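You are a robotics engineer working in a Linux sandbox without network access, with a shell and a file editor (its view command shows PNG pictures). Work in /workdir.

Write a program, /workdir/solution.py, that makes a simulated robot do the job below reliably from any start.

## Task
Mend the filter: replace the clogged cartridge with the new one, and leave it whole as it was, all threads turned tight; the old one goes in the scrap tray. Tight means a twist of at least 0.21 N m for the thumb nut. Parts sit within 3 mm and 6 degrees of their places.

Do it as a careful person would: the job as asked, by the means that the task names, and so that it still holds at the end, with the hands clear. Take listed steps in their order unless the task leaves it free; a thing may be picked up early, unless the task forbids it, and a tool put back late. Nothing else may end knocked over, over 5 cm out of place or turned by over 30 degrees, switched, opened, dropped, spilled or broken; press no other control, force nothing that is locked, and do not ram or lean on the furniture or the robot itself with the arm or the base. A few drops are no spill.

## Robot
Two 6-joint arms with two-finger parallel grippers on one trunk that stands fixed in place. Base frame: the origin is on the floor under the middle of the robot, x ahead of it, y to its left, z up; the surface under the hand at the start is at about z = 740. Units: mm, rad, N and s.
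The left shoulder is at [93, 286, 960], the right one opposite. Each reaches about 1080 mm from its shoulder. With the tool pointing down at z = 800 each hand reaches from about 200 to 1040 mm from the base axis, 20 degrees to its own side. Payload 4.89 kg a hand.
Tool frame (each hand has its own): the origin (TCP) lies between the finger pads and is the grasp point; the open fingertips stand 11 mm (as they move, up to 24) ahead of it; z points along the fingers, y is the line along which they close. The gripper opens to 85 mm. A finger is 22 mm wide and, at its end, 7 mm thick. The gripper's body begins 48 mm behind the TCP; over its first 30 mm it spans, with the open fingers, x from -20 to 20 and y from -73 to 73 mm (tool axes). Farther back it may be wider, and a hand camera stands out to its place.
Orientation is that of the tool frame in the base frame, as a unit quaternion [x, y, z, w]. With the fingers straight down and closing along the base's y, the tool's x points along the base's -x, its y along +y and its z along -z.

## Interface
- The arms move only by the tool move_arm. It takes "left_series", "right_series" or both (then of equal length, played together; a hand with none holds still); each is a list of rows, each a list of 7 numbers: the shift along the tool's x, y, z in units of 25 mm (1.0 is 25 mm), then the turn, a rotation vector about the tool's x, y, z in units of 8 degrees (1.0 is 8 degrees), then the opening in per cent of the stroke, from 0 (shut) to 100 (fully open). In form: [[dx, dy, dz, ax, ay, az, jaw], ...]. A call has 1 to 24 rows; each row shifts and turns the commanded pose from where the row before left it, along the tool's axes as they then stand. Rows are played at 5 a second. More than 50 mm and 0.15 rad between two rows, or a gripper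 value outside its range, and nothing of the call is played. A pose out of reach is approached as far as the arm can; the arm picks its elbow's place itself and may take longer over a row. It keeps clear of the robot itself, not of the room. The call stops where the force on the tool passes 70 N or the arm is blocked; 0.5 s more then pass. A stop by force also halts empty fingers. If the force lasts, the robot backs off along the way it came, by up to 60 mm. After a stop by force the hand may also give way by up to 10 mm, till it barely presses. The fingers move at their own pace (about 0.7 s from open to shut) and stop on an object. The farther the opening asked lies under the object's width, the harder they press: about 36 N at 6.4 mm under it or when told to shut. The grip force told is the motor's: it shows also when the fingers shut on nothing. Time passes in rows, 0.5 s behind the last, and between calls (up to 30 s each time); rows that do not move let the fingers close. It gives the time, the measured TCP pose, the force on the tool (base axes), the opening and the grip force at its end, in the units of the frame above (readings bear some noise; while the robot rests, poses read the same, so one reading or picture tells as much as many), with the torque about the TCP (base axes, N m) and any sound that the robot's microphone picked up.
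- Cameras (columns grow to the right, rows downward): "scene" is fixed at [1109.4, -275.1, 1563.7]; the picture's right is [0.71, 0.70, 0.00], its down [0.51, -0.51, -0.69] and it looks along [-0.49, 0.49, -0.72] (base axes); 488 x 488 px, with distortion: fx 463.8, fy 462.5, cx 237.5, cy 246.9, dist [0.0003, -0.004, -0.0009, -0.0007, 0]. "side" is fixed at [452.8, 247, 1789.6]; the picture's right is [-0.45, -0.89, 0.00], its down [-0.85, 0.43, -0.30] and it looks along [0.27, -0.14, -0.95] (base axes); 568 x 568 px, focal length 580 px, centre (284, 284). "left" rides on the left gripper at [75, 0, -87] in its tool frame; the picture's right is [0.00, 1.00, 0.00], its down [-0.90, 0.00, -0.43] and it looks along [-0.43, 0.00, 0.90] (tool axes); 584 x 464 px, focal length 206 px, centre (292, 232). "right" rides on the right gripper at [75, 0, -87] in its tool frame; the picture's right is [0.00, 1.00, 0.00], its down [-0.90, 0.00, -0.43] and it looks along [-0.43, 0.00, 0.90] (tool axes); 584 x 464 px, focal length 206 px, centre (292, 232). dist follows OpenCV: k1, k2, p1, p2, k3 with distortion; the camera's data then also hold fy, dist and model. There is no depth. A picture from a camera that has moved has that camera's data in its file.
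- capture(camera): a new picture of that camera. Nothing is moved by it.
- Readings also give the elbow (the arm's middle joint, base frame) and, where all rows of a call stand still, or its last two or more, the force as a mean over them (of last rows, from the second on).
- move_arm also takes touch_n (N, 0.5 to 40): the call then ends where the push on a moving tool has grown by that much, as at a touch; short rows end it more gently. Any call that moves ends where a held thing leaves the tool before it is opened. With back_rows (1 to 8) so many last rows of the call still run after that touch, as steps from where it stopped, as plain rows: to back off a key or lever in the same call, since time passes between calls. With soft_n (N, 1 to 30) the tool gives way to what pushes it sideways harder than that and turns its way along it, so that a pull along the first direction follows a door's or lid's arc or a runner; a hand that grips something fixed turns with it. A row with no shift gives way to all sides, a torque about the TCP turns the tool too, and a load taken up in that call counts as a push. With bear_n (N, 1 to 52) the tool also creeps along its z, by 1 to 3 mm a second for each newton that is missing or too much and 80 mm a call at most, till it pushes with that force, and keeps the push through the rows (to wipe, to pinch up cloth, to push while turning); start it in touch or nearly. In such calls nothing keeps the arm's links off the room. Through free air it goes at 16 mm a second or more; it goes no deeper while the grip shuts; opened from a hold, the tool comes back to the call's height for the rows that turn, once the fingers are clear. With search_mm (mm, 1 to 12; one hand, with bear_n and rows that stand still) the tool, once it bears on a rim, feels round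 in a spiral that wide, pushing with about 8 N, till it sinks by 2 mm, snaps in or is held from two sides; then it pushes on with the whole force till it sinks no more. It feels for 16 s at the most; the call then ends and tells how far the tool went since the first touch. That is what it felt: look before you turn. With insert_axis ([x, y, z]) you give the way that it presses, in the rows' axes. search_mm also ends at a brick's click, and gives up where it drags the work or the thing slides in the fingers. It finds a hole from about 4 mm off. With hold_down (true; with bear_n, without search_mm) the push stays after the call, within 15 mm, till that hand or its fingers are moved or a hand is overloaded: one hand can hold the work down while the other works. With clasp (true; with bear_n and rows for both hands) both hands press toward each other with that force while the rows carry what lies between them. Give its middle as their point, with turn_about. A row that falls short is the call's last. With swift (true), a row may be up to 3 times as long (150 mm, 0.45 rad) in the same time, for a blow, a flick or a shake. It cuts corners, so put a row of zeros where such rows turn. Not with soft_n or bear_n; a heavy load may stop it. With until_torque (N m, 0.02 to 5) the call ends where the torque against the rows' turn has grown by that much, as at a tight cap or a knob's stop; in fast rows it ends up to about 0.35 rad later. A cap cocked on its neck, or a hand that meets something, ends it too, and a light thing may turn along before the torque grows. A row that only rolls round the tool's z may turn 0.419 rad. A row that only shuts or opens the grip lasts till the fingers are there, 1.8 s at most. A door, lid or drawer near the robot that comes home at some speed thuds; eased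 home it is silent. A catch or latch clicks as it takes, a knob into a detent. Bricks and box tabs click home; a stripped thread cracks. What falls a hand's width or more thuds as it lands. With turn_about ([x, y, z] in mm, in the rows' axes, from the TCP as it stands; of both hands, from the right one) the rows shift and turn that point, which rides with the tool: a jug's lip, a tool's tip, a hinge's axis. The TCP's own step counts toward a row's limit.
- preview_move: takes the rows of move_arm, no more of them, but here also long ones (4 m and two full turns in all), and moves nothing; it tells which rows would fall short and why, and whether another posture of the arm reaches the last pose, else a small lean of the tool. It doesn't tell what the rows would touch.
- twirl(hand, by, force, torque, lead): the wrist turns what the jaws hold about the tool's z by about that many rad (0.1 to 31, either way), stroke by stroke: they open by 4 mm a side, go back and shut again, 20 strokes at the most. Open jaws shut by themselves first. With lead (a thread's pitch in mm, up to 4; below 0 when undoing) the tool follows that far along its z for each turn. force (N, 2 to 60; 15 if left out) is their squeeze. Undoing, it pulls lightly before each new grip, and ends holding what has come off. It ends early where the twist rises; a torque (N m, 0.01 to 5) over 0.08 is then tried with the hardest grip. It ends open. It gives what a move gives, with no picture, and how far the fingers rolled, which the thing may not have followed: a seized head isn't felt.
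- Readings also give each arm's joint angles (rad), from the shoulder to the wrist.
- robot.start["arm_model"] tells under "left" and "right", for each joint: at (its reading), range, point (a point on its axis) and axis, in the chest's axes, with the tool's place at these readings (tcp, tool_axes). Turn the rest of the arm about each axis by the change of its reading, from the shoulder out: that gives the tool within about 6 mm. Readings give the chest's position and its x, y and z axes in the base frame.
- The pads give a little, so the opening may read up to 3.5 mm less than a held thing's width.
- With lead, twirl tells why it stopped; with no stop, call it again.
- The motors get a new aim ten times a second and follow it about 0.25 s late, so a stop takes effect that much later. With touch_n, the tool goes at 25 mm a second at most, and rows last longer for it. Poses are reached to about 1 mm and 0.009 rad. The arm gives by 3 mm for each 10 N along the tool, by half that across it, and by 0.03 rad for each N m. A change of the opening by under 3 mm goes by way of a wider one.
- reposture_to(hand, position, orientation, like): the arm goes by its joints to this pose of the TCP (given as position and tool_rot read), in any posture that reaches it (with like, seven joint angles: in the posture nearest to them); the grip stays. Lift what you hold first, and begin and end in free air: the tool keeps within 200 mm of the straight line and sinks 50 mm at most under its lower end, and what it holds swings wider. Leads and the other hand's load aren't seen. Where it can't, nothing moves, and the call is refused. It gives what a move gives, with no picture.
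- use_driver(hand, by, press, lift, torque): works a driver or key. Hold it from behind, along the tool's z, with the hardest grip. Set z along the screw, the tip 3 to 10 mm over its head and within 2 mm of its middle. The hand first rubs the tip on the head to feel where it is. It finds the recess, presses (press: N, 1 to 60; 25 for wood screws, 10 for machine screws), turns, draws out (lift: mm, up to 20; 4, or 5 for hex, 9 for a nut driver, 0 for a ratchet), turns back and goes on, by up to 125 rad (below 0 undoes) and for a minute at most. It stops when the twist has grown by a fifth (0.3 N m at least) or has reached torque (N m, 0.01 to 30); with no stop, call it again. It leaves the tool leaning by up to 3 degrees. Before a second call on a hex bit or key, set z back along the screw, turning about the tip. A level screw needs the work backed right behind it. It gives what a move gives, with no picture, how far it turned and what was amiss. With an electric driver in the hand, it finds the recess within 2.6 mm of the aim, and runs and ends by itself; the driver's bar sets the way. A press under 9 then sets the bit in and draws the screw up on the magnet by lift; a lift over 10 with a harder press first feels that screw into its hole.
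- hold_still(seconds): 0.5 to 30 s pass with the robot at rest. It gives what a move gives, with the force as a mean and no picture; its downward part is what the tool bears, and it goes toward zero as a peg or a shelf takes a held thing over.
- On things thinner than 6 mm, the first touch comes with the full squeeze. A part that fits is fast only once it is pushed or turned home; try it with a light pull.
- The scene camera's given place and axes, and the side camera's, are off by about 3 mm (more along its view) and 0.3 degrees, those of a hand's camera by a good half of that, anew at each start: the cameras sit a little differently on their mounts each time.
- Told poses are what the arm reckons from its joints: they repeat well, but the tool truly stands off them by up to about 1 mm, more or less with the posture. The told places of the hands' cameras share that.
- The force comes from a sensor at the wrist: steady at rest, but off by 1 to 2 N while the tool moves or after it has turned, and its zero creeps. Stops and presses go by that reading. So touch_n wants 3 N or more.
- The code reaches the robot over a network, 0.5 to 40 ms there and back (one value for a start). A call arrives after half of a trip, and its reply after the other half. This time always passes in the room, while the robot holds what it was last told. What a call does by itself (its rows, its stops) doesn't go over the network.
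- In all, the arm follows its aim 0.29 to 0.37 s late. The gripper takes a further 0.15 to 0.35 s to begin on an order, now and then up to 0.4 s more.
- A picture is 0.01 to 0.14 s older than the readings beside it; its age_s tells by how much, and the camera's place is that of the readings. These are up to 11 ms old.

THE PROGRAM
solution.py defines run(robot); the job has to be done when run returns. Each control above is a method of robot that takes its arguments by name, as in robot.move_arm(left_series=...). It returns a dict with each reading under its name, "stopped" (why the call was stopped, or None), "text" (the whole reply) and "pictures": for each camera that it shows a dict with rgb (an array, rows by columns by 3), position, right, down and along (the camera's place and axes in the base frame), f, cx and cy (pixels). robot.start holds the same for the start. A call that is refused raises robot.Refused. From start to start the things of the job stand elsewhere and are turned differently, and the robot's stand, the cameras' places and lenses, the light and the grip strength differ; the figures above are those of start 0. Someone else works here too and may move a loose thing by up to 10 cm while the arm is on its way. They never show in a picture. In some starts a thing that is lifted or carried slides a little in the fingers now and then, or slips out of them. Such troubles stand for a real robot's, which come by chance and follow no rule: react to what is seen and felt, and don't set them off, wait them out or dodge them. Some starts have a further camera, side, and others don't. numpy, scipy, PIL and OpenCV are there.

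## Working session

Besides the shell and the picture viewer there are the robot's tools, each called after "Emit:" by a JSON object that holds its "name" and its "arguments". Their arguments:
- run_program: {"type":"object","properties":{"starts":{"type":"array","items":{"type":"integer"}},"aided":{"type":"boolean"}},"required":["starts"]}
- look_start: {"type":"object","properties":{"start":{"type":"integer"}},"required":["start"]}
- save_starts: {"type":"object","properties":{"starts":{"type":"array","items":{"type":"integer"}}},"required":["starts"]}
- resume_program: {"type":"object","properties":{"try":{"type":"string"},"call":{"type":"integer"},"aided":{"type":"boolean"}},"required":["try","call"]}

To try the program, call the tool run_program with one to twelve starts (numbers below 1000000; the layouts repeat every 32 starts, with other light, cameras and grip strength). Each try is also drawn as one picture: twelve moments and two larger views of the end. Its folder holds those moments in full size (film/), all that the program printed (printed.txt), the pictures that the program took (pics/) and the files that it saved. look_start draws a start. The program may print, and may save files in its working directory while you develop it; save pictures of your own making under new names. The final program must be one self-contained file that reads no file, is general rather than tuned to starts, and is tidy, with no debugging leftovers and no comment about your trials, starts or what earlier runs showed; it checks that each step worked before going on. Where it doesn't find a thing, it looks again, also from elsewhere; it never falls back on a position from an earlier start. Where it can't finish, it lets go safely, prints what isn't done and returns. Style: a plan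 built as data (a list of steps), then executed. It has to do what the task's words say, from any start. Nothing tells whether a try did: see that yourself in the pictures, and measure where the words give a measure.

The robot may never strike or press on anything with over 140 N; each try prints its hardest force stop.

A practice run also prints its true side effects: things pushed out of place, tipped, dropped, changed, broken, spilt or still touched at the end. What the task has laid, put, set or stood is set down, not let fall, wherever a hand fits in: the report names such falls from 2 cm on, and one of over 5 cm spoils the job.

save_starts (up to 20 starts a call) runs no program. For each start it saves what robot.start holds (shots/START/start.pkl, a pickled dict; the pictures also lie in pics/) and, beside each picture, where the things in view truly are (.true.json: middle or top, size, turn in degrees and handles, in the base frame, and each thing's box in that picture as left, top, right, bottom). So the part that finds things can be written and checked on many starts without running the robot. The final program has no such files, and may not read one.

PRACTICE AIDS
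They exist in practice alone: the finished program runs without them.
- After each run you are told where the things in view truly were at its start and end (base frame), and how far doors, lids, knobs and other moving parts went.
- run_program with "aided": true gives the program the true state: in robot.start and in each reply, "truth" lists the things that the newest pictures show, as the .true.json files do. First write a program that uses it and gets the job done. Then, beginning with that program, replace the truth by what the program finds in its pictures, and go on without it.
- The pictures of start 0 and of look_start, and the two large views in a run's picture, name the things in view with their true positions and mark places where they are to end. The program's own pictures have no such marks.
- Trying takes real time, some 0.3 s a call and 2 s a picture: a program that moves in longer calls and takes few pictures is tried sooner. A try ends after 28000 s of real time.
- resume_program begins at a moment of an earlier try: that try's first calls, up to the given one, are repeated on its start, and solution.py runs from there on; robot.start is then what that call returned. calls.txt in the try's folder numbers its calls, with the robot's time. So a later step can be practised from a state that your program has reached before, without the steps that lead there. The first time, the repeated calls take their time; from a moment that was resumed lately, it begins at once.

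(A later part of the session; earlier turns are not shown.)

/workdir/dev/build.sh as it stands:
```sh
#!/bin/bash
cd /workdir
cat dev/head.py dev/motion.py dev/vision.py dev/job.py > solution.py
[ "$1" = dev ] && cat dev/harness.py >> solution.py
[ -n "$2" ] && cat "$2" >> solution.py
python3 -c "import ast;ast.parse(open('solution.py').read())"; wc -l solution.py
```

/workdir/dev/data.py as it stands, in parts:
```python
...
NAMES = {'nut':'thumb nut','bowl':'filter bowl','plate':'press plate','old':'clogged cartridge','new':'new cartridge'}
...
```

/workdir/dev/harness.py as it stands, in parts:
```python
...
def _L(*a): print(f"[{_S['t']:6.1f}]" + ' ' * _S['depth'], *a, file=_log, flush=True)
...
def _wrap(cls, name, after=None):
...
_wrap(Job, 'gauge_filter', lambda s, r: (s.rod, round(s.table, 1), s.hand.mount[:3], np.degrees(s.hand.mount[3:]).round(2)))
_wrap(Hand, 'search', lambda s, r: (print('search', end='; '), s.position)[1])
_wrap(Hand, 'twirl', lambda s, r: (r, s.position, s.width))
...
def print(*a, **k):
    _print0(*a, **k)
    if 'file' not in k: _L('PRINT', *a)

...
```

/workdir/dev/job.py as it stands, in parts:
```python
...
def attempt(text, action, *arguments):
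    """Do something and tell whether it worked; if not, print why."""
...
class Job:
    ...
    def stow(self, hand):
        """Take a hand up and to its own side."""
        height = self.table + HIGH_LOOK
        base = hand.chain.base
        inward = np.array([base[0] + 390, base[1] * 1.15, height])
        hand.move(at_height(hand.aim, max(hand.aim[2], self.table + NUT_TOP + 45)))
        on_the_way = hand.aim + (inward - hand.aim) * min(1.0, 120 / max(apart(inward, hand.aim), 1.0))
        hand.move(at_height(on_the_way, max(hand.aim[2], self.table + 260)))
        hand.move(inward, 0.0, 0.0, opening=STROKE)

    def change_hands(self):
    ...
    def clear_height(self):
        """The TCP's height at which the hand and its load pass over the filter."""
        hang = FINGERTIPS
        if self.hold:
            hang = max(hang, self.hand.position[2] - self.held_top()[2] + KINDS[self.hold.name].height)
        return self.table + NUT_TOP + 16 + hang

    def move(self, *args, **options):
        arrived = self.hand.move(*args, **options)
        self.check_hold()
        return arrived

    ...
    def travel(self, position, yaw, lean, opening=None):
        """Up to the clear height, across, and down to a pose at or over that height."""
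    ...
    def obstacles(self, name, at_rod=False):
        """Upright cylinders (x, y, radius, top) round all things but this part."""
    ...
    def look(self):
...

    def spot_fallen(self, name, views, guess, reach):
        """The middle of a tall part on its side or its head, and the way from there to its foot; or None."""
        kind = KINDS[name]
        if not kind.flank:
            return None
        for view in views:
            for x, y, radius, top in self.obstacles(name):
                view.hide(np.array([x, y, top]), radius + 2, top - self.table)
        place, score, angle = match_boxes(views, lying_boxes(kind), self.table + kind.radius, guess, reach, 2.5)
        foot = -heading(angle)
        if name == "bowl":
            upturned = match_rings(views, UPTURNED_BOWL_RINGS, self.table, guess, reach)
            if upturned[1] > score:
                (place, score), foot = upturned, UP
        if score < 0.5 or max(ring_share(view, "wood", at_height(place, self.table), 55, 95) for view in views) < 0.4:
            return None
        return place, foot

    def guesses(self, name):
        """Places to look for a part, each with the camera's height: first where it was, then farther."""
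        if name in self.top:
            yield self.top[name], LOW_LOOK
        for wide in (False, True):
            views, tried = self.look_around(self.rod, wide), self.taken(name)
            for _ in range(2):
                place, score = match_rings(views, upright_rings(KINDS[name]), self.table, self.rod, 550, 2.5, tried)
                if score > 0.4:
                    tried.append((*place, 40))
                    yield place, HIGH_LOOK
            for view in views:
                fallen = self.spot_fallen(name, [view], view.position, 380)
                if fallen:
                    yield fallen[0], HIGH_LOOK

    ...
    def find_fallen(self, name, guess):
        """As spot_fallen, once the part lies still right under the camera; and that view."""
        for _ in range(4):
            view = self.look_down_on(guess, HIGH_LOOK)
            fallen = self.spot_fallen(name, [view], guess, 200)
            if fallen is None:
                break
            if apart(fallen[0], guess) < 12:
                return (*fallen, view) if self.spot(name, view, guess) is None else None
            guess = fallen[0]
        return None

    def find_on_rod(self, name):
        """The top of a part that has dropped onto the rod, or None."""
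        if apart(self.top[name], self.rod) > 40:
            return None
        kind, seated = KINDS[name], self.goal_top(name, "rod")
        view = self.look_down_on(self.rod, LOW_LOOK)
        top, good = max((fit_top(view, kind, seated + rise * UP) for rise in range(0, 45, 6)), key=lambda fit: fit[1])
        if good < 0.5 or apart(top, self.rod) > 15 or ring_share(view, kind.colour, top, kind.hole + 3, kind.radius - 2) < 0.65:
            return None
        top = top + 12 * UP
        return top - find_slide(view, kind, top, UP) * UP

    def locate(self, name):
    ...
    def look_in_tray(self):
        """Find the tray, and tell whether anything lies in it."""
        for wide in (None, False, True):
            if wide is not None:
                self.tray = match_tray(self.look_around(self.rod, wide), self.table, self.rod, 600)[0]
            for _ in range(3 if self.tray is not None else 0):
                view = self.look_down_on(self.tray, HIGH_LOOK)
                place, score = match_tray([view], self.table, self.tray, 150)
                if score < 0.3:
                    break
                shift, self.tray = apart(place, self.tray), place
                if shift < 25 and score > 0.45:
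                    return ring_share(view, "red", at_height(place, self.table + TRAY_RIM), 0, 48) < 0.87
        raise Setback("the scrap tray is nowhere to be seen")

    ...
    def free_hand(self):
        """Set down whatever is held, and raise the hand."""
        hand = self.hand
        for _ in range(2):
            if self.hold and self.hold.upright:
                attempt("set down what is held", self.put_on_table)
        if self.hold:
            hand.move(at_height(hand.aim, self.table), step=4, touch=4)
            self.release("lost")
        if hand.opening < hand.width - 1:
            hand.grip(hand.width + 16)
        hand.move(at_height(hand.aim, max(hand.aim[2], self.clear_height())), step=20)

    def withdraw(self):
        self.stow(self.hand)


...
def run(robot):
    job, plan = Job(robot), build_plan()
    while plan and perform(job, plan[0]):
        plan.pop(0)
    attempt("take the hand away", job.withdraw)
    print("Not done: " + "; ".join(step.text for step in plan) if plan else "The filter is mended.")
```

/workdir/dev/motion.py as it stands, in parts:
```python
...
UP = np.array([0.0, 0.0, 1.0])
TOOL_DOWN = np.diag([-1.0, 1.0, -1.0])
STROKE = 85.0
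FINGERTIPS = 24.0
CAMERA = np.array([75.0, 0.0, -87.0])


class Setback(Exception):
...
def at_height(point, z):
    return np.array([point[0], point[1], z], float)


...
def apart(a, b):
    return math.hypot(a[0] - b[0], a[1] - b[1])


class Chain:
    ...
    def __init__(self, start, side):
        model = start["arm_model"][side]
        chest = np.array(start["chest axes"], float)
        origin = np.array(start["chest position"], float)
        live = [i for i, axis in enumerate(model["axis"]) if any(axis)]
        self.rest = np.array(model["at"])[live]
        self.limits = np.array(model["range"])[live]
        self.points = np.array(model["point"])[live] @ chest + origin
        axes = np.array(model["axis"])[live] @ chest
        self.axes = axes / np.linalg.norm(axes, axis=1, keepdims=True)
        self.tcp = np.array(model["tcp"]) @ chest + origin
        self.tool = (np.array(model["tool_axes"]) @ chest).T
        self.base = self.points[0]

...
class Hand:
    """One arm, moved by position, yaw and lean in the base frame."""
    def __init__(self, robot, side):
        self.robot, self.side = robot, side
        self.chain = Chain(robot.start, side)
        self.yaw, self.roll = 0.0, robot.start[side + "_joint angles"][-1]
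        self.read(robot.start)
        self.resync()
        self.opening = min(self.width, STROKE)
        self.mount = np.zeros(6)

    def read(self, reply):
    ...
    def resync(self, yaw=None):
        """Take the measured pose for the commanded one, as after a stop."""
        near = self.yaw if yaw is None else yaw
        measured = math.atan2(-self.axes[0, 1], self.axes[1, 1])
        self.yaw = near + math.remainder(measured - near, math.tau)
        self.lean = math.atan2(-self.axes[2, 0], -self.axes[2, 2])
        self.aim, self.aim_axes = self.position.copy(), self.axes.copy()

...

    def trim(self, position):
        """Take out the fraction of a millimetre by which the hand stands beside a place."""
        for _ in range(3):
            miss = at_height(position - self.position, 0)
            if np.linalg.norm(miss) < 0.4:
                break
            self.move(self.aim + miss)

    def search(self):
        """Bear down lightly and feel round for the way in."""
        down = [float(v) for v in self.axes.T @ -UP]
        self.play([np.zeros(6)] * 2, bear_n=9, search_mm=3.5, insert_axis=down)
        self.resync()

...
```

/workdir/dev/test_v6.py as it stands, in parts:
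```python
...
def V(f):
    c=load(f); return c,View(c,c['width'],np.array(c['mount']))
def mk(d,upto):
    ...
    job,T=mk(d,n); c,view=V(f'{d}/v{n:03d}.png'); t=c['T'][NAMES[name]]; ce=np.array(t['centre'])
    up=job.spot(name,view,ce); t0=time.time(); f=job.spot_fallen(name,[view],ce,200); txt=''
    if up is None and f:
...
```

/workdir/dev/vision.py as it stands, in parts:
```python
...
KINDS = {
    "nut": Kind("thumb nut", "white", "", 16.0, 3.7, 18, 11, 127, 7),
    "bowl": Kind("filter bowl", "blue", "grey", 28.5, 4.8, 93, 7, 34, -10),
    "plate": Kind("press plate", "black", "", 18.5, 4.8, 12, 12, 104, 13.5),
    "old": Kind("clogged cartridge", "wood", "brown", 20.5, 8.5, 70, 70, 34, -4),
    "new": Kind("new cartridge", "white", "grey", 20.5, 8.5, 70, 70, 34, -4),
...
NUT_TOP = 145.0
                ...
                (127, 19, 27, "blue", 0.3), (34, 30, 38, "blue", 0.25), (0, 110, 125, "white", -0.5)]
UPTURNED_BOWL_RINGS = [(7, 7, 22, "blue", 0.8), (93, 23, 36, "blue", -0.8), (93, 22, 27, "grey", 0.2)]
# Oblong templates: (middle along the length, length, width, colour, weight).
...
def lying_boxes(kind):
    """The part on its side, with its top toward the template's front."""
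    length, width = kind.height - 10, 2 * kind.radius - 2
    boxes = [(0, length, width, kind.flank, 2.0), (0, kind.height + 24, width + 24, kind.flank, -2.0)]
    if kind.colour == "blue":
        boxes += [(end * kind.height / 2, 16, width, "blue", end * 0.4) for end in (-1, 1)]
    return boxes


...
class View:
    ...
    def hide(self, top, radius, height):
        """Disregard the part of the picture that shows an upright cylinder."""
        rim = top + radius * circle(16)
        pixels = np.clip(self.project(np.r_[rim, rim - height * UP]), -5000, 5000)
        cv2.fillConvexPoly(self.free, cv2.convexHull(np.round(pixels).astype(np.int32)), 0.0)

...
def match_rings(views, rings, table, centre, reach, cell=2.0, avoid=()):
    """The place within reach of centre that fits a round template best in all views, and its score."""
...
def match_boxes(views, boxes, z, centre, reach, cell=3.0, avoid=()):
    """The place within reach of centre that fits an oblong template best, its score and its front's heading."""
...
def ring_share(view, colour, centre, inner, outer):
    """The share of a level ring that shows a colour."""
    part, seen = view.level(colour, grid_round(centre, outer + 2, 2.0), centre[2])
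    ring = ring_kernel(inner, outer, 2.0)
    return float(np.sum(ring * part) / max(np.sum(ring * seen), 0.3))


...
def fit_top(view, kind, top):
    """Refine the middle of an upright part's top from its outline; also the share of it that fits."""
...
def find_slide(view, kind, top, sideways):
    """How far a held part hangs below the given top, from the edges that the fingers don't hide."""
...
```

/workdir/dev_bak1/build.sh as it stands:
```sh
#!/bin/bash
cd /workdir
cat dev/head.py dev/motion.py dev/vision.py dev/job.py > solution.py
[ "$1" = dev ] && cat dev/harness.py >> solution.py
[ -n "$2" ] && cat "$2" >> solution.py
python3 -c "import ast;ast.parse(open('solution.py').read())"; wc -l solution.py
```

View /tmp/m.png

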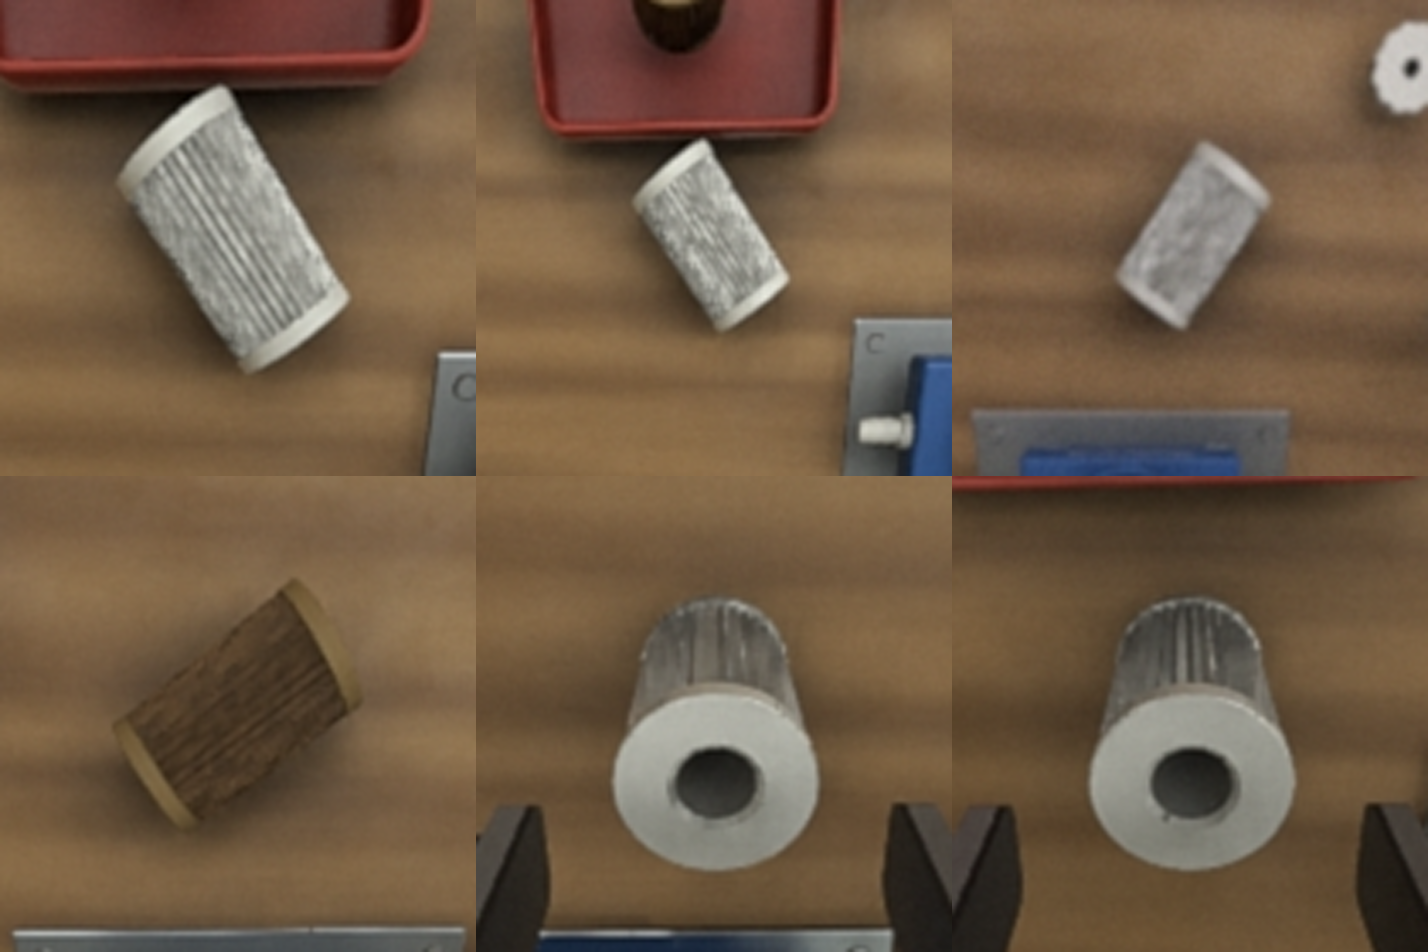

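```bash
cd /workdir; python3 - <<'E'
def sub(path, old, new):
    s=open(path).read(); assert s.count(old)==1, (path, old, s.count(old)); open(path,'w').write(s.replace(old,new))
m,j,v='dev/motion.py','dev/job.py','dev/vision.py'
sub(m,'''CAMERA = np.array([75.0, 0.0, -87.0])
''','''CAMERA = np.array([75.0, 0.0, -87.0])
WRIST_FOLD = 2.4                    # bent farther, the wrist brings the hand against the forearm
''')
sub(m,'''        self.limits = np.array(model["range"])[live]
''','''        self.limits = np.array(model["range"])[live]
        self.limits[-2, 1] = WRIST_FOLD
''')
sub(m,'''        self.yaw, self.roll = 0.0, robot.start[side + "_joint angles"][-1]
''','''        self.posture = [float(angle) for angle in robot.start[side + "_joint angles"]]
        self.yaw, self.roll = 0.0, self.posture[-1]
''')
sub(m,'''    def trim(self, position):
''','''    def swing(self, position):
        """Go by the joints to point straight down at a place, in the posture of the start."""
        self.read(self.robot.reposture_to(hand=self.side, position=position.tolist(), like=self.posture,
                                          orientation=Rotation.from_matrix(TOOL_DOWN).as_quat().tolist()))
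        self.resync(0.0)

    def trim(self, position):
''')
sub(j,'''        hand.move(inward, 0.0, 0.0, opening=STROKE)
''','''        if not hand.move(inward, 0.0, 0.0, opening=STROKE):
            hand.move(at_height(hand.aim, height))
            hand.swing(inward)
''')
sub(j,'''        if score < 0.5 or max(ring_share(view, "wood", at_height(place, self.table), 55, 95) for view in views) < 0.4:
            return None
''','''        if score < 1.1 or ring_share(view, "wood", at_height(place, self.table), 55, 95) < 0.72:
            return None
''')
sub(j,'''    def spot_fallen(self, name, views, guess, reach):''','''    def spot_fallen(self, name, view, guess, reach):''')
sub(j,'''        for view in views:
            for x, y, radius, top in self.obstacles(name):
                view.hide(np.array([x, y, top]), radius + 2, top - self.table)
        place, score, angle = match_boxes(views, lying''','''        for x, y, radius, top in self.obstacles(name):
            view.hide(np.array([x, y, top]), radius + 2, top - self.table)
        place, score, angle = match_boxes([view], lying''')
sub(j,'match_rings(views, UPTURNED','match_rings([view], UPTURNED')
sub(j,'self.spot_fallen(name, [view], view.position, 380)','self.spot_fallen(name, view, view.position, 380)')
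sub(j,'self.spot_fallen(name, [view], guess, 200)','self.spot_fallen(name, view, guess, 200)')
sub(v,'''(0, kind.height + 24, width + 24, kind.flank, -2.0)]''','''(0, kind.height + 24, width + 24, kind.flank, -2.0),
             (0, 180, 160, "wood", 0.6)]''')
sub(v,'''(93, 22, 27, "grey", 0.2)]''','''(93, 22, 27, "grey", 0.2),
                       (0, 55, 95, "wood", 0.5)]''')
sub(j,'''        """The top of a part that has dropped onto the rod, or None."""''','''        """The top of a part that has dropped onto the rod, or None: its place from above, its height from aslant."""''')
sub(j,'''        top, good = max((fit_top(view, kind, seated + rise * UP) for rise in range(0, 45, 6)), key=lambda fit: fit[1])
        if good < 0.5 or apart(top, self.rod) > 15 or ring_share(view, kind.colour, top, kind.hole + 3, kind.radius - 2) < 0.65:
            return None
        top = top + 12 * UP
        return top - find_slide(view, kind, top, UP) * UP
''','''        if ring_share(view, kind.colour, seated, kind.hole + 3, min(kind.radius - 2, 17)) < 0.6:
            return None
        highest = fit_top(view, kind, seated)[0] + 26 * UP
        self.travel(highest, 0.0, 0.0)
        return highest - find_slide(self.look(), kind, highest, self.hand.axes[:, 1]) * UP
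''')
sub(j,'''        """Set down whatever is held, and raise the hand."""''','''        """Set down whatever is held, and take the hand away."""''')
sub(j,'''        hand.move(at_height(hand.aim, max(hand.aim[2], self.clear_height())), step=20)

    def withdraw(self):
        self.stow(self.hand)
''','''        self.stow(hand)
''')
sub(j,'attempt("take the hand away", job.withdraw)','attempt("take the hand away", job.free_hand)')
sub(j,'hand.move(at_height(hand.aim, max(hand.aim[2], self.table + NUT_TOP + 45)))','hand.move(at_height(hand.aim, max(hand.aim[2], self.table + NUT_TOP + 45)), step=25)')
sub('dev/harness.py','''    return r
Hand.read''','''    if 'as far as the arm can' in reply['text']: _L('SHORT', reply['text'].split('as far as the arm can')[1][:140].split('\\n')[0], reply[self.side + '_joint angles'])
    return r
Hand.read''')
sub('dev/harness.py',"_wrap(Hand, 'search'","_wrap(Hand, 'swing')\n_wrap(Hand, 'search'")
E
sed -i 's/spot_fallen(name,\[view\],/spot_fallen(name,view,/' dev/test_v6.py
cat > /tmp/t.py <<'E'
import sys; sys.argv=['x']
exec(open('/workdir/dev/test_v6.py').read())
def score(job,name,view,guess,reach):
    kind=KINDS[name]
    for x,y,radius,top in job.obstacles(name): view.hide(np.array([x,y,top]),radius+2,top-job.table)
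    place,s,angle=match_boxes([view],lying_boxes(kind),740+kind.radius,guess,reach,2.5); how='lie'
    if name=='bowl':
        u=match_rings([view],UPTURNED_BOWL_RINGS,740,guess,reach)
        if u[1]>s: place,s=u; how='up'
    return place,s,how,ring_share(view,'wood',at_height(place,740),55,95)
T_,F_=[],[]
for d in sorted(glob.glob('runs/017*')):
    v=None; k=0
    for l in open(d+'/log.txt'):
        m=re.search(r'look (v\d+)',l)
        if m: v=m[1]
        m=re.search(r'spot_fallen (\w+) \[([^\]]*)\] (\d+)\s+-> \(',l)
        if m:
            n=int(v[1:]); job,T=mk(d,n); c,view=V(f'{d}/{v}.png'); g=np.array([float(x) for x in m[2].split()])
            if m[3]!='200': continue
            p,s,how,w=score(job,m[1],view,g,200); t=c['T'].get(NAMES[m[1]]); ok=t is not None and apart(t['centre'],p)<25
            if ok or k<6: (T_ if ok else F_).append(f"{m[1]} {how} s{s:.2f} w{w:.2f}"); k+=not ok
for d in sorted(glob.glob('runs/016*')):
  for name,v in re.findall(r'(\w+) v(\d+) lean',open(d+'/printed.txt').read()):
    if name in('plate','nut'): continue
    n=int(v)-1; job,T=mk(d,n); c,view=V(f'{d}/v{n:03d}.png'); t=c['T'][NAMES[name]]
    if t['tilt']>30:
        p,s,how,w=score(job,name,view,np.array(t['centre']),200); T_.append(f"{name} {how} s{s:.2f} w{w:.2f}")
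print('TRUE',*T_,'\nFALSE',*F_,sep='; ')
E
python3 /tmp/t.py; python3 dev/test_v6.py fall | grep -v " 0 \["
```

```text
TRUE; new lie s1.35 w1.00; new lie s1.35 w1.00; old lie s1.43 w1.00; old lie s1.42 w0.99; old lie s1.48 w0.99; new lie s1.34 w0.97; bowl lie s1.48 w0.96; bowl lie s1.47 w0.95; old lie s1.49 w0.99; old lie s1.50 w1.00; new lie s1.41 w1.00; bowl lie s1.50 w0.98; bowl up s1.50 w1.00; bowl lie s1.51 w0.97; bowl up s1.50 w1.00; bowl lie s1.46 w0.98; 
FALSE; bowl lie s0.91 w0.44; bowl lie s0.93 w0.45; bowl lie s1.00 w0.46; bowl lie s1.00 w0.51; bowl lie s0.93 w0.43; bowl lie s0.93 w0.45; bowl lie s0.86 w0.52; bowl lie s0.87 w0.52; bowl lie s0.80 w0.55; bowl lie s0.86 w0.52; bowl lie s0.83 w0.62; bowl lie s0.86 w0.52; bowl lie s0.80 w0.51; bowl lie s0.72 w0.61; bowl lie s0.71 w0.63; bowl lie s0.72 w0.62; bowl lie s0.82 w0.60; bowl lie s0.83 w0.60; bowl lie s0.82 w0.59; bowl lie s0.82 w0.60; bowl lie s0.82 w0.60; bowl lie s0.82 w0.60; bowl lie s0.84 w0.51; bowl lie s0.80 w0.53; bowl lie s0.84 w0.47; bowl lie s0.80 w0.53; bowl lie s0.85 w0.48; bowl lie s0.89 w0.45; bowl lie s0.93 w0.44; bowl lie s0.71 w0.47; bowl lie s0.84 w0.53; bowl lie s0.92 w0.44; bowl lie s0.71 w0.46; bowl lie s0.83 w0.53; bowl lie s0.79 w0.60; bowl lie s0.84 w0.58; bowl lie s0.78 w0.57; bowl lie s0.85 w0.54; bowl lie s0.85 w0.60; bowl lie s0.85 w0.60
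64 old 90 [664. 257. 761.] up None fallen (array([0. , 2.5]), array([ 0.7, -0.7, -0. ])) pick [654.3 268.2 769. ] [-42.  20.] put [700. 460. 788.] [120. -70.] 0.5s
66 old 90 [650. 493. 761.] up None fallen (array([7.5, 0. ]), array([ 0.1, -1. , -0. ])) pick [656.1 505.9 769. ] [-84.  20.] put [720. 520. 788.] [120. -70.] 0.5s
69 new 90 [709. 242. 761.] up None fallen (array([-5. , -2.5]), array([-0.9, -0.5, -0. ])) pick [715.3 246.  769. ] [-150.   20.] put [770. 510. 788.] [120. -70.] 0.5s
69 bowl 90 [768. 502. 769.] up None fallen (array([0. , 2.5]), array([ 0.3,  1. , -0. ])) pick [760.4 481.2 769. ] [72. 20.] put [800. 350. 811.] [105. -70.] 1.1s
70 bowl 180 [599. 167. 786.] up None fallen (array([-2.,  0.]), array([0., 0., 1.])) pick [597. 167. 811.] [135. -70.] put [750.  374.5 769. ] [-90.  20.] 1.2s
75 bowl 90 [621. 191. 769.] up None fallen (array([0. , 2.5]), array([ 0.1,  1. , -0. ])) pick [618.4 169.1 769. ] [84. 20.] put [700. 300. 811.] [120. -70.] 1.1s
78 bowl 180 [676. 495. 786.] up None fallen (array([0., 2.]), array([0., 0., 1.])) pick [676. 497. 811.] [120. -70.] put [750.  274.5 769. ] [-90.  20.] 1.2s
81 bowl 90 [613. 228. 769.] up None fallen (array([2.5, 2.5]), array([ 0.7,  0.7, -0. ])) pick [599.1 212.3 769. ] [48. 20.] put [520. 250. 811.] [120. -70.] 1.0s
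42 bowl 90 [750. 352. 769.] up None fallen (array([0., 0.]), array([-0., -1., -0.])) pick [750.  376.5 769. ] [-90.  20.] put [830. 310. 811.] [120. -70.] 1.1s
```

```bash
cd /workdir; grep -n "WRIST_FOLD\|def swing\|highest\|score < 1.1" dev/*.py | cut -c1-150; dev/build.sh dev dev/drops2.py; rm -rf dev_bak2; cp -r dev dev_bak2
```

```text
dev/job.py:243:        if score < 1.1 or ring_share(view, "wood", at_height(place, self.table), 55, 95) < 0.72:
dev/job.py:302:        highest = fit_top(view, kind, seated)[0] + 26 * UP
dev/job.py:303:        self.travel(highest, 0.0, 0.0)
dev/job.py:304:        return highest - find_slide(self.look(), kind, highest, self.hand.axes[:, 1]) * UP
dev/motion.py:16:WRIST_FOLD = 2.4                    # bent farther, the wrist brings the hand against the forearm
dev/motion.py:62:        self.limits[-2, 1] = WRIST_FOLD
dev/motion.py:189:    def swing(self, position):
1372 solution.py
```

Emit:
{"name": "run_program", "arguments": {"starts": [96,98,102,104,107,113,115,117], "aided": true}}

```text
start 96: the program ran to its end; ended at 1129 s after 439 calls; force stops 0; side effects: none; picture: runs/019_start96/film.png
truly, at the start (base frame, mm): new cartridge middle [730.0, 32.0, 775.0], turned 153.0 degrees; press plate middle [810.0, 200.0, 850.0], turned -90.0 degrees; filter bowl middle [810.0, 200.0, 820.0], turned -90.0 degrees; thumb nut middle [810.0, 200.0, 876.0], turned -90.0 degrees; clogged cartridge middle [810.0, 200.0, 809.0], turned -90.0 degrees; scrap top [621.0, 23.0, 744.0], turned -89.0 degrees; scrap tray middle [621.0, 23.0, 755.0], turned -89.0 degrees
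truly, at the end (base frame, mm): new cartridge middle [810.0, 200.0, 809.0], turned -121.0 degrees; press plate middle [809.0, 200.0, 850.0], turned -90.0 degrees; filter bowl middle [810.0, 200.0, 820.0], turned 30.0 degrees; thumb nut middle [810.0, 200.0, 876.0], turned -121.0 degrees; clogged cartridge middle [623.0, 21.0, 779.0], turned 30.0 degrees; scrap top [620.0, 23.0, 744.0], turned -89.0 degrees
[forced straight drop of bowl] put the filter bowl aside: the filter bowl slipped out of the fingers
[forced tilt drop of old] put the clogged cartridge in the scrap tray: the clogged cartridge slipped out of the fingers
put the new cartridge on the filter: the hand has no way to [730.  31. 967.]
[forced straight drop of new] set down what is held: the new cartridge slipped out of the fingers
[forced tilt drop of bowl] put the filter bowl on the filter: the filter bowl slipped out of the fingers
[forced straight drop of bowl] put the filter bowl on the filter: the filter bowl slipped out of the fingers
The filter is mended.

start 98: the program ran to its end; ended at 1007 s after 403 calls; force stops 0; side effects: pressed on awning with the arm or base; picture: runs/019_start98/film.png
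truly, at the start (base frame, mm): new cartridge middle [833.0, 41.0, 775.0], turned -167.0 degrees; filter bowl middle [810.0, 250.0, 820.0], turned -90.0 degrees; thumb nut middle [810.0, 250.0, 876.0], turned -90.0 degrees; clogged cartridge middle [810.0, 250.0, 809.0], turned -90.0 degrees; scrap top [705.0, 89.0, 744.0], turned 170.0 degrees
truly, at the end (base frame, mm): new cartridge middle [811.0, 250.0, 809.0], turned -167.0 degrees; press plate middle [809.0, 250.0, 850.0], turned -90.0 degrees; filter bowl middle [810.0, 250.0, 820.0], turned 29.0 degrees; thumb nut middle [810.0, 250.0, 876.0], turned -116.0 degrees; clogged cartridge middle [706.0, 87.0, 779.0], turned -89.0 degrees; scrap top [705.0, 89.0, 744.0], turned 170.0 degrees
[forced straight drop of bowl] put the filter bowl aside: the filter bowl slipped out of the fingers
[forced straight drop of old] put the clogged cartridge in the scrap tray: the clogged cartridge slipped out of the fingers
put the new cartridge on the filter: the new cartridge isn't where it was
[forced tilt drop of new] put the new cartridge on the filter: the new cartridge slipped out of the fingers
[forced tilt drop of bowl] put the filter bowl on the filter: the filter bowl slipped out of the fingers
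The filter is mended.

start 102: the program ran to its end; ended at 879 s after 363 calls; force stops 0; side effects: none; picture: runs/019_start102/film.png
truly, at the start (base frame, mm): new cartridge middle [901.0, 121.0, 775.0], turned 173.0 degrees; press plate middle [810.0, 200.0, 850.0], turned -90.0 degrees; filter bowl middle [810.0, 200.0, 820.0], turned -90.0 degrees; thumb nut middle [810.0, 200.0, 876.0], turned -90.0 degrees; clogged cartridge middle [810.0, 200.0, 809.0], turned -90.0 degrees; scrap top [743.0, -30.0, 744.0], turned -61.0 degrees; scrap tray middle [743.0, -30.0, 755.0], turned -61.0 degrees
truly, at the end (base frame, mm): new cartridge middle [901.0, 121.0, 775.0], turned 173.0 degrees; press plate middle [810.0, 200.0, 850.0], turned -90.0 degrees; filter bowl middle [128.0, 157.0, 74.0], turned -173.0 degrees; thumb nut middle [621.0, 350.0, 749.0], turned -89.0 degrees; clogged cartridge middle [810.0, 200.0, 809.0], turned -90.0 degrees; scrap top [743.0, -30.0, 744.0], turned -61.0 degrees
[forced straight drop of bowl] put the filter bowl aside: the filter bowl slipped out of the fingers
put the filter bowl aside: the filter bowl slipped out of the fingers
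put the filter bowl aside: the filter bowl slipped out of the fingers
put the filter bowl aside: the filter bowl is nowhere to be seen
put the filter bowl aside: the filter bowl is nowhere to be seen
put the filter bowl aside: the filter bowl is nowhere to be seen
put the filter bowl aside: the filter bowl is nowhere to be seen
put the filter bowl aside: the filter bowl is nowhere to be seen
Not done: put the filter bowl aside; put the press plate aside; put the clogged cartridge in the scrap tray; put the new cartridge on the filter; put the press plate on the filter; put the filter bowl on the filter; put the thumb nut on the filter; turn the thumb nut tight

start 104: the program ran to its end; ended at 1112 s after 446 calls; force stops 0; side effects: none; picture: runs/019_start104/film.png
truly, at the start (base frame, mm): new cartridge middle [654.0, 31.0, 775.0], turned 69.0 degrees; filter bowl middle [760.0, 150.0, 820.0], turned -90.0 degrees; thumb nut middle [760.0, 150.0, 876.0], turned -90.0 degrees; clogged cartridge middle [760.0, 150.0, 809.0], turned -90.0 degrees; scrap top [729.0, -169.0, 744.0], turned -57.0 degrees; scrap tray middle [729.0, -169.0, 755.0], turned -57.0 degrees
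truly, at the end (base frame, mm): new cartridge middle [760.0, 150.0, 809.0], turned 69.0 degrees; press plate middle [759.0, 150.0, 850.0], turned -90.0 degrees; filter bowl middle [759.0, 150.0, 820.0], turned 135.0 degrees; thumb nut middle [760.0, 150.0, 876.0], turned -116.0 degrees; clogged cartridge middle [730.0, -171.0, 779.0], turned -90.0 degrees; scrap top [729.0, -169.0, 744.0], turned -57.0 degrees
[forced tilt drop of bowl] put the filter bowl aside: the filter bowl slipped out of the fingers
[forced tilt drop of bowl] put the filter bowl aside: the filter bowl slipped out of the fingers
[forced straight drop of plate] put the press plate aside: the press plate slipped out of the fingers
[forced straight drop of old] put the clogged cartridge in the scrap tray: the clogged cartridge slipped out of the fingers
put the new cartridge on the filter: the hand has no way to [654.  31. 967.]
put the new cartridge on the filter: the new cartridge isn't where it was
The filter is mended.

start 107: the program ran to its end; ended at 1108 s after 469 calls; force stops 0; side effects: none; picture: runs/019_start107/film.png
truly, at the start (base frame, mm): new cartridge middle [883.0, 37.0, 775.0], turned -70.0 degrees; press plate middle [760.0, 150.0, 850.0], turned -90.0 degrees; filter bowl middle [760.0, 150.0, 820.0], turned -90.0 degrees; thumb nut middle [760.0, 150.0, 876.0], turned -90.0 degrees; clogged cartridge middle [760.0, 150.0, 809.0], turned -90.0 degrees; scrap top [606.0, -7.0, 744.0], turned -87.0 degrees; scrap tray middle [606.0, -7.0, 755.0], turned -87.0 degrees
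truly, at the end (base frame, mm): new cartridge middle [759.0, 150.0, 809.0], turned -60.0 degrees; press plate middle [759.0, 150.0, 850.0], turned -90.0 degrees; filter bowl middle [760.0, 150.0, 820.0], turned 40.0 degrees; thumb nut middle [760.0, 150.0, 876.0], turned -118.0 degrees; clogged cartridge middle [607.0, -9.0, 779.0], turned -90.0 degrees; scrap top [606.0, -7.0, 744.0], turned -87.0 degrees
[forced straight drop of bowl] put the filter bowl aside: the filter bowl slipped out of the fingers
[forced straight drop of plate] put the press plate aside: the press plate slipped out of the fingers
put the clogged cartridge in the scrap tray: the hand has no way to [593. 248. 967.]
[forced tilt drop of new] put the new cartridge on the filter: the new cartridge slipped out of the fingers
[forced straight drop of new] put the new cartridge on the filter: the new cartridge slipped out of the fingers
put the new cartridge on the filter: the new cartridge isn't where it was
[forced tilt drop of bowl] put the filter bowl on the filter: the filter bowl slipped out of the fingers
[forced straight drop of bowl] put the filter bowl on the filter: the filter bowl slipped out of the fingers
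search; The filter is mended.

start 113: the program ran to its end; ended at 991 s after 395 calls; force stops 0; side effects: none; picture: runs/019_start113/film.png
truly, at the start (base frame, mm): new cartridge middle [857.0, 94.0, 775.0], turned 152.0 degrees; press plate middle [760.0, 200.0, 850.0], turned -90.0 degrees; filter bowl middle [760.0, 200.0, 820.0], turned -90.0 degrees; thumb nut middle [760.0, 200.0, 876.0], turned -90.0 degrees; clogged cartridge middle [760.0, 200.0, 809.0], turned -90.0 degrees; scrap top [617.0, 60.0, 744.0], turned 65.0 degrees
truly, at the end (base frame, mm): new cartridge middle [759.0, 201.0, 809.0], turned -99.0 degrees; press plate middle [760.0, 200.0, 850.0], turned -90.0 degrees; filter bowl middle [760.0, 200.0, 820.0], turned 22.0 degrees; thumb nut middle [760.0, 200.0, 876.0], turned -119.0 degrees; clogged cartridge middle [619.0, 59.0, 779.0], turned -90.0 degrees; scrap top [617.0, 60.0, 744.0], turned 65.0 degrees
[forced straight drop of bowl] put the filter bowl aside: the filter bowl slipped out of the fingers
[forced straight drop of old] put the clogged cartridge in the scrap tray: the clogged cartridge slipped out of the fingers
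[forced tilt drop of new] put the new cartridge on the filter: the new cartridge slipped out of the fingers
[forced tilt drop of bowl] put the filter bowl on the filter: the filter bowl slipped out of the fingers
The filter is mended.

start 115: the program ran to its end; ended at 792 s after 319 calls; force stops 0; side effects: wf bowl on the floor; picture: runs/019_start115/film.png
truly, at the start (base frame, mm): new cartridge middle [808.0, 9.0, 775.0], turned 97.0 degrees; press plate middle [810.0, 200.0, 850.0], turned -90.0 degrees; filter bowl middle [810.0, 200.0, 820.0], turned -90.0 degrees; thumb nut middle [810.0, 200.0, 876.0], turned -90.0 degrees; clogged cartridge middle [810.0, 200.0, 809.0], turned -90.0 degrees; scrap top [759.0, -158.0, 744.0], turned -115.0 degrees; scrap tray middle [759.0, -158.0, 755.0], turned -115.0 degrees
truly, at the end (base frame, mm): new cartridge middle [808.0, 9.0, 775.0], turned 97.0 degrees; press plate middle [810.0, 200.0, 850.0], turned -90.0 degrees; filter bowl middle [-698.0, 667.0, 29.0], turned 161.0 degrees; thumb nut middle [600.0, 376.0, 749.0], turned -143.0 degrees; clogged cartridge middle [810.0, 200.0, 809.0], turned -90.0 degrees; scrap top [759.0, -158.0, 744.0], turned -115.0 degrees
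[forced tilt drop of bowl] put the filter bowl aside: the filter bowl slipped out of the fingers
put the filter bowl aside: the filter bowl slipped out of the fingers
put the filter bowl aside: the filter bowl slipped out of the fingers
put the filter bowl aside: the filter bowl is nowhere to be seen
put the filter bowl aside: the filter bowl is nowhere to be seen
put the filter bowl aside: the filter bowl is nowhere to be seen
put the filter bowl aside: the filter bowl is nowhere to be seen
put the filter bowl aside: the filter bowl is nowhere to be seen
Not done: put the filter bowl aside; put the press plate aside; put the clogged cartridge in the scrap tray; put the new cartridge on the filter; put the press plate on the filter; put the filter bowl on the filter; put the thumb nut on the filter; turn the thumb nut tight

start 117: the program ran to its end; ended at 1149 s after 494 calls; force stops 0; side effects: none; picture: runs/019_start117/film.png
truly, at the start (base frame, mm): new cartridge middle [846.0, -9.0, 775.0], turned 125.0 degrees; press plate middle [810.0, 150.0, 850.0], turned -90.0 degrees; filter bowl middle [810.0, 150.0, 820.0], turned -90.0 degrees; thumb nut middle [810.0, 150.0, 876.0], turned -90.0 degrees; clogged cartridge middle [810.0, 150.0, 809.0], turned -90.0 degrees; scrap top [844.0, -162.0, 744.0], turned -95.0 degrees
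truly, at the end (base frame, mm): new cartridge middle [810.0, 150.0, 809.0], turned 122.0 degrees; press plate middle [810.0, 150.0, 850.0], turned -90.0 degrees; filter bowl middle [810.0, 150.0, 820.0], turned -90.0 degrees; thumb nut middle [810.0, 150.0, 876.0], turned -120.0 degrees; clogged cartridge middle [846.0, -162.0, 779.0], turned -113.0 degrees; scrap top [844.0, -162.0, 744.0], turned -95.0 degrees
[forced straight drop of bowl] put the filter bowl aside: the filter bowl slipped out of the fingers
[forced tilt drop of old] put the clogged cartridge in the scrap tray: the clogged cartridge slipped out of the fingers
[forced tilt drop of new] put the new cartridge on the filter: the new cartridge slipped out of the fingers
[forced straight drop of new] put the new cartridge on the filter: the new cartridge slipped out of the fingers
put the filter bowl on the filter: the filter bowl slipped out of the fingers
[forced straight drop of bowl] put the filter bowl on the filter: the filter bowl slipped out of the fingers
put the filter bowl on the filter: the filter bowl slipped out of the fingers
put the filter bowl on the filter: the filter bowl has slid too far in the fingers
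put the filter bowl on the filter: the filter bowl slipped out of the fingers
search; The filter is mended.
```

```bash
cd /workdir; grep -n "forced straight drop of bowl" -A42 runs/019_start102/log.txt | cut -c1-250; echo ======; grep -n "forced tilt drop of bowl" -A42 runs/019_start115/log.txt | cut -c1-250
```

```text
29:[ 317.3]  PRINT [forced straight drop of bowl]
30-[ 317.3] PRINT put the filter bowl aside: the filter bowl slipped out of the fingers
31-[ 326.5]   look v017 l [885.2 198.2 933. ] [0. 0.] 
32-[ 329.4]   look v018 l [811.3 199.8 924.5] [0. 0.] 
33-[ 329.4]  find_on_rod bowl  -> [811.  200.  866.4]
34-[ 329.4]  choose_grip bowl [811.  200.  866.4] table  -> [0. 0.]
35-[ 339.4]  look v019 l [810.7 199.4 856.5] [0. 0.] bowl w57.2 slide -0.2 err [-0.   0.4 -0.9] tilt 0
36-[ 343.7]  look v020 l [810.5 199.9 983.5] [0. 0.] bowl w57.2 slide -0.2 err [-0.2 -0.1 -0.9] tilt 0
37-[ 346.4] PRINT put the filter bowl aside: the filter bowl slipped out of the fingers
38-[ 347.0] stopped: stopped in row 1 (left hand): the held thing left the tool; the commanded pose is now the measured one [740.4 350.  983.5]
39-[ 350.4]  find_on_rod bowl  -> None
40-[ 364.6]  look v021 l [814.7 350.5 932.8] [0. 0.] 
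41-[ 364.6]  spot bowl [740.4 350.  739.9]  -> None
42-[ 367.0]  look v022 l [ 815.7  349.8 1052.9] [0. 0.] 
43-[ 367.0]  spot bowl [740.4 350.  739.9]  -> None
44-[ 368.9]  look v023 l [ 815.7  349.8 1052.9] [0. 0.] 
45-[ 368.9]  spot_fallen bowl [740.4 350.  739.9] 200  -> (array([867.9, 477.5]), array([ 0.7,  0.7, -0. ]))
46-[ 373.4]  look v024 l [ 904.9  412.6 1052.9] [-60.   0.] 
47-[ 373.4]  spot_fallen bowl [867.9 477.5] 200  -> (array([833.9, 445.5]), array([0., 0., 1.]))
48-[ 378.0]  look v025 l [ 909.6  446.  1052.8] [0. 0.] 
49-[ 378.0]  spot_fallen bowl [833.9 445.5] 200  -> (array([831.9, 443.5]), array([0., 0., 1.]))
50-[ 378.0]  spot bowl [833.9 445.5]  -> None
51-[ 378.0]  plan_turn bowl [831.9 443.5] [0. 0. 1.]  -> ((array([831.9, 443.5, 810.9]), np.float64(2.0943951023931953), np.float64(-1.2217304763960306)), (array([740.2, 374.3, 768.9]), np.float64(-1.5707963267948966), np.float64(0.3490658503988659))
52-[ 425.6]   TRUE moved filter bowl [749. 349. 769.] [745. 349. 769.] tilt 90
53-[ 425.6]  release lost  -> None
54-[ 429.9]  look v026 l [815.5 373.6 933.4] [0. 0.] 
55-[ 429.9]  spot bowl [740.1 373.5 769.2]  -> None
56-[ 432.4]  look v027 l [ 815.5  373.7 1052.7] [0. 0.] 
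57-[ 432.4]  spot bowl [740.1 373.5 769.2]  -> None
58-[ 434.3]  look v028 l [ 815.5  373.7 1052.7] [0. 0.] 
59-[ 434.3]  spot_fallen bowl [740.1 373.5 769.2] 200  -> (array([745.1, 351. ]), array([ 0.,  1., -0.]))
60-[ 437.4]  look v029 l [ 820.7  351.  1053. ] [0. 0.] 
61-[ 437.4]  spot_fallen bowl [745.1 351. ] 200  -> (array([745.1, 353.5]), array([ 0.,  1., -0.]))
62-[ 437.4]  spot bowl [745.1 351. ]  -> None
63-[ 437.4]  plan_turn bowl [745.1 353.5] [ 0.  1. -0.]  -> ((array([745.1, 329. , 768.9]), np.float64(1.5707963267948963), np.float64(0.3490658503988659)), (array([700.2, 439.8, 810.9]), np.float64(2.0943951023931953), np.float64(-1.2217304763960306
64-[ 461.8]  stopped: stopped in row 13 (left hand): the held thing left the tool; the commanded pose is now the measured one [711.  414.1 995. ]
65-[ 461.8] PRINT put the filter bowl aside: the filter bowl slipped out of the fingers
66-[ 464.0] TRUE moved filter bowl [252. 226.  93.] [128. 157.  74.] tilt 90
67-[ 468.2]  find_on_rod bowl  -> None
68-[ 480.4]  look v030 l [786.5 415.1 932.6] [0. 0.] 
69-[ 480.4]  spot bowl [711.  414.1 739.9]  -> None
70-[ 482.9]  look v031 l [ 786.8  414.2 1052.8] [0. 0.] 
71-[ 482.9]  spot bowl [711.  414.1 739.9]  -> None
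======
31:[ 326.8]  PRINT [forced tilt drop of bowl]
32-[ 326.8] PRINT put the filter bowl aside: the filter bowl slipped out of the fingers
33-[ 331.6]  find_on_rod bowl  -> None
34-[ 345.6]  look v018 l [731.9 311.2 933. ] [0. 0.] 
35-[ 345.6]  spot bowl [656.5 311.1 739.2]  -> None
36-[ 347.9]  look v019 l [ 731.9  311.  1052.3] [0. 0.] 
37-[ 347.9]  spot bowl [656.5 311.1 739.2]  -> None
38-[ 349.8]  look v020 l [ 731.9  311.  1052.3] [0. 0.] 
39-[ 349.8]  spot_fallen bowl [656.5 311.1 739.2] 200  -> None
40-[ 353.1]  look v021 l [ 790.3  391.  1051.6] [0. 0.] 
41-[ 355.7]  look v022 l [ 874.5  216.3 1052.2] [0. 0.] 
42-[ 358.6]  look v023 l [ 789.3   11.1 1051.8] [0. 0.] 
43-[ 358.6]  spot_fallen bowl [ 716.9  389.8 1137.3] 380  -> None
44-[ 358.6]  spot_fallen bowl [ 800.9  215.4 1137.9] 380  -> None
45-[ 358.6]  spot_fallen bowl [ 715.6   10.  1137.5] 380  -> (array([595.6,  97.5]), array([ 1. , -0.2, -0. ]))
46-[ 369.8]  look v024 l [ 670.6   98.1 1052.6] [0. 0.] 
47-[ 369.8]  spot bowl [595.6  97.5]  -> None
48-[ 371.7]  look v025 l [ 670.6   98.1 1052.6] [0. 0.] 
49-[ 371.7]  spot_fallen bowl [595.6  97.5] 200  -> (array([585.6, 100. ]), array([ 1. , -0.2, -0. ]))
50-[ 371.7]  spot bowl [595.6  97.5]  -> None
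51-[ 371.7]  plan_turn bowl [585.6 100. ] [ 1.  -0.2 -0. ]  -> ((array([561.6, 105.1, 768.2]), np.float64(-0.2094395102393195), np.float64(0.3490658503988659)), (array([729.7, 350.8, 810.2]), np.float64(2.0943951023931953), np.float64(-1.221730476396
52-[ 395.9]  stopped: stopped in row 20 (left hand): the held thing left the tool; the commanded pose is now the measured one [690.2 292.4 993.4]
53-[ 395.9] PRINT put the filter bowl aside: the filter bowl slipped out of the fingers
54-[ 401.8]  find_on_rod bowl  -> None
55-[ 414.3]  look v026 l [764.1 291.6 932. ] [0. 0.] 
56-[ 414.3]  spot bowl [690.2 292.4 739.2]  -> None
57-[ 416.8]  look v027 l [ 764.9  292.  1051.6] [0. 0.] 
58-[ 416.8]  spot bowl [690.2 292.4 739.2]  -> None
59-[ 418.7]  look v028 l [ 764.9  292.  1051.6] [0. 0.] 
60-[ 418.7]  spot_fallen bowl [690.2 292.4 739.2] 200  -> (array([660.2, 232.4]), array([ 0.5,  0.9, -0. ]))
61-[ 421.9]  look v029 l [ 734.4  233.1 1052. ] [0. 0.] 
62-[ 421.9]  spot_fallen bowl [660.2 232.4] 200  -> (array([662.7, 237.4]), array([ 0.5,  0.9, -0. ]))
63-[ 421.9]  spot bowl [660.2 232.4]  -> None
64-[ 421.9]  plan_turn bowl [662.7 237.4] [ 0.5  0.9 -0. ]  -> ((array([650.5, 216.2, 768.2]), np.float64(1.0471975511965972), np.float64(0.3490658503988659)), (array([729.7, 350.8, 810.2]), np.float64(2.0943951023931953), np.float64(-1.2217304763960
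65-[ 446.7]  stopped: stopped in row 16 (left hand): the held thing left the tool; the commanded pose is now the measured one [731.2 350.2 993.3]
66-[ 446.7] PRINT put the filter bowl aside: the filter bowl slipped out of the fingers
67-[ 448.9] TRUE moved filter bowl [221. 406.  89.] [-120.  473.   29.] tilt 90
68-[ 453.5] TRUE moved filter bowl [-120.  473.   29.] [-656.  653.   29.] tilt 90
69-[ 453.5]  find_on_rod bowl  -> None
70-[ 456.1]  TRUE moved filter bowl [-656.  653.   29.] [-698.  667.   29.] tilt 90
71-[ 466.0]  look v030 l [805.6 350.5 932.2] [0. 0.] 
72-[ 466.0]  spot bowl [731.2 350.2 739.2]  -> None
73-[ 468.5]  look v031 l [ 806.1  350.5 1051.7] [0. 0.] 
```

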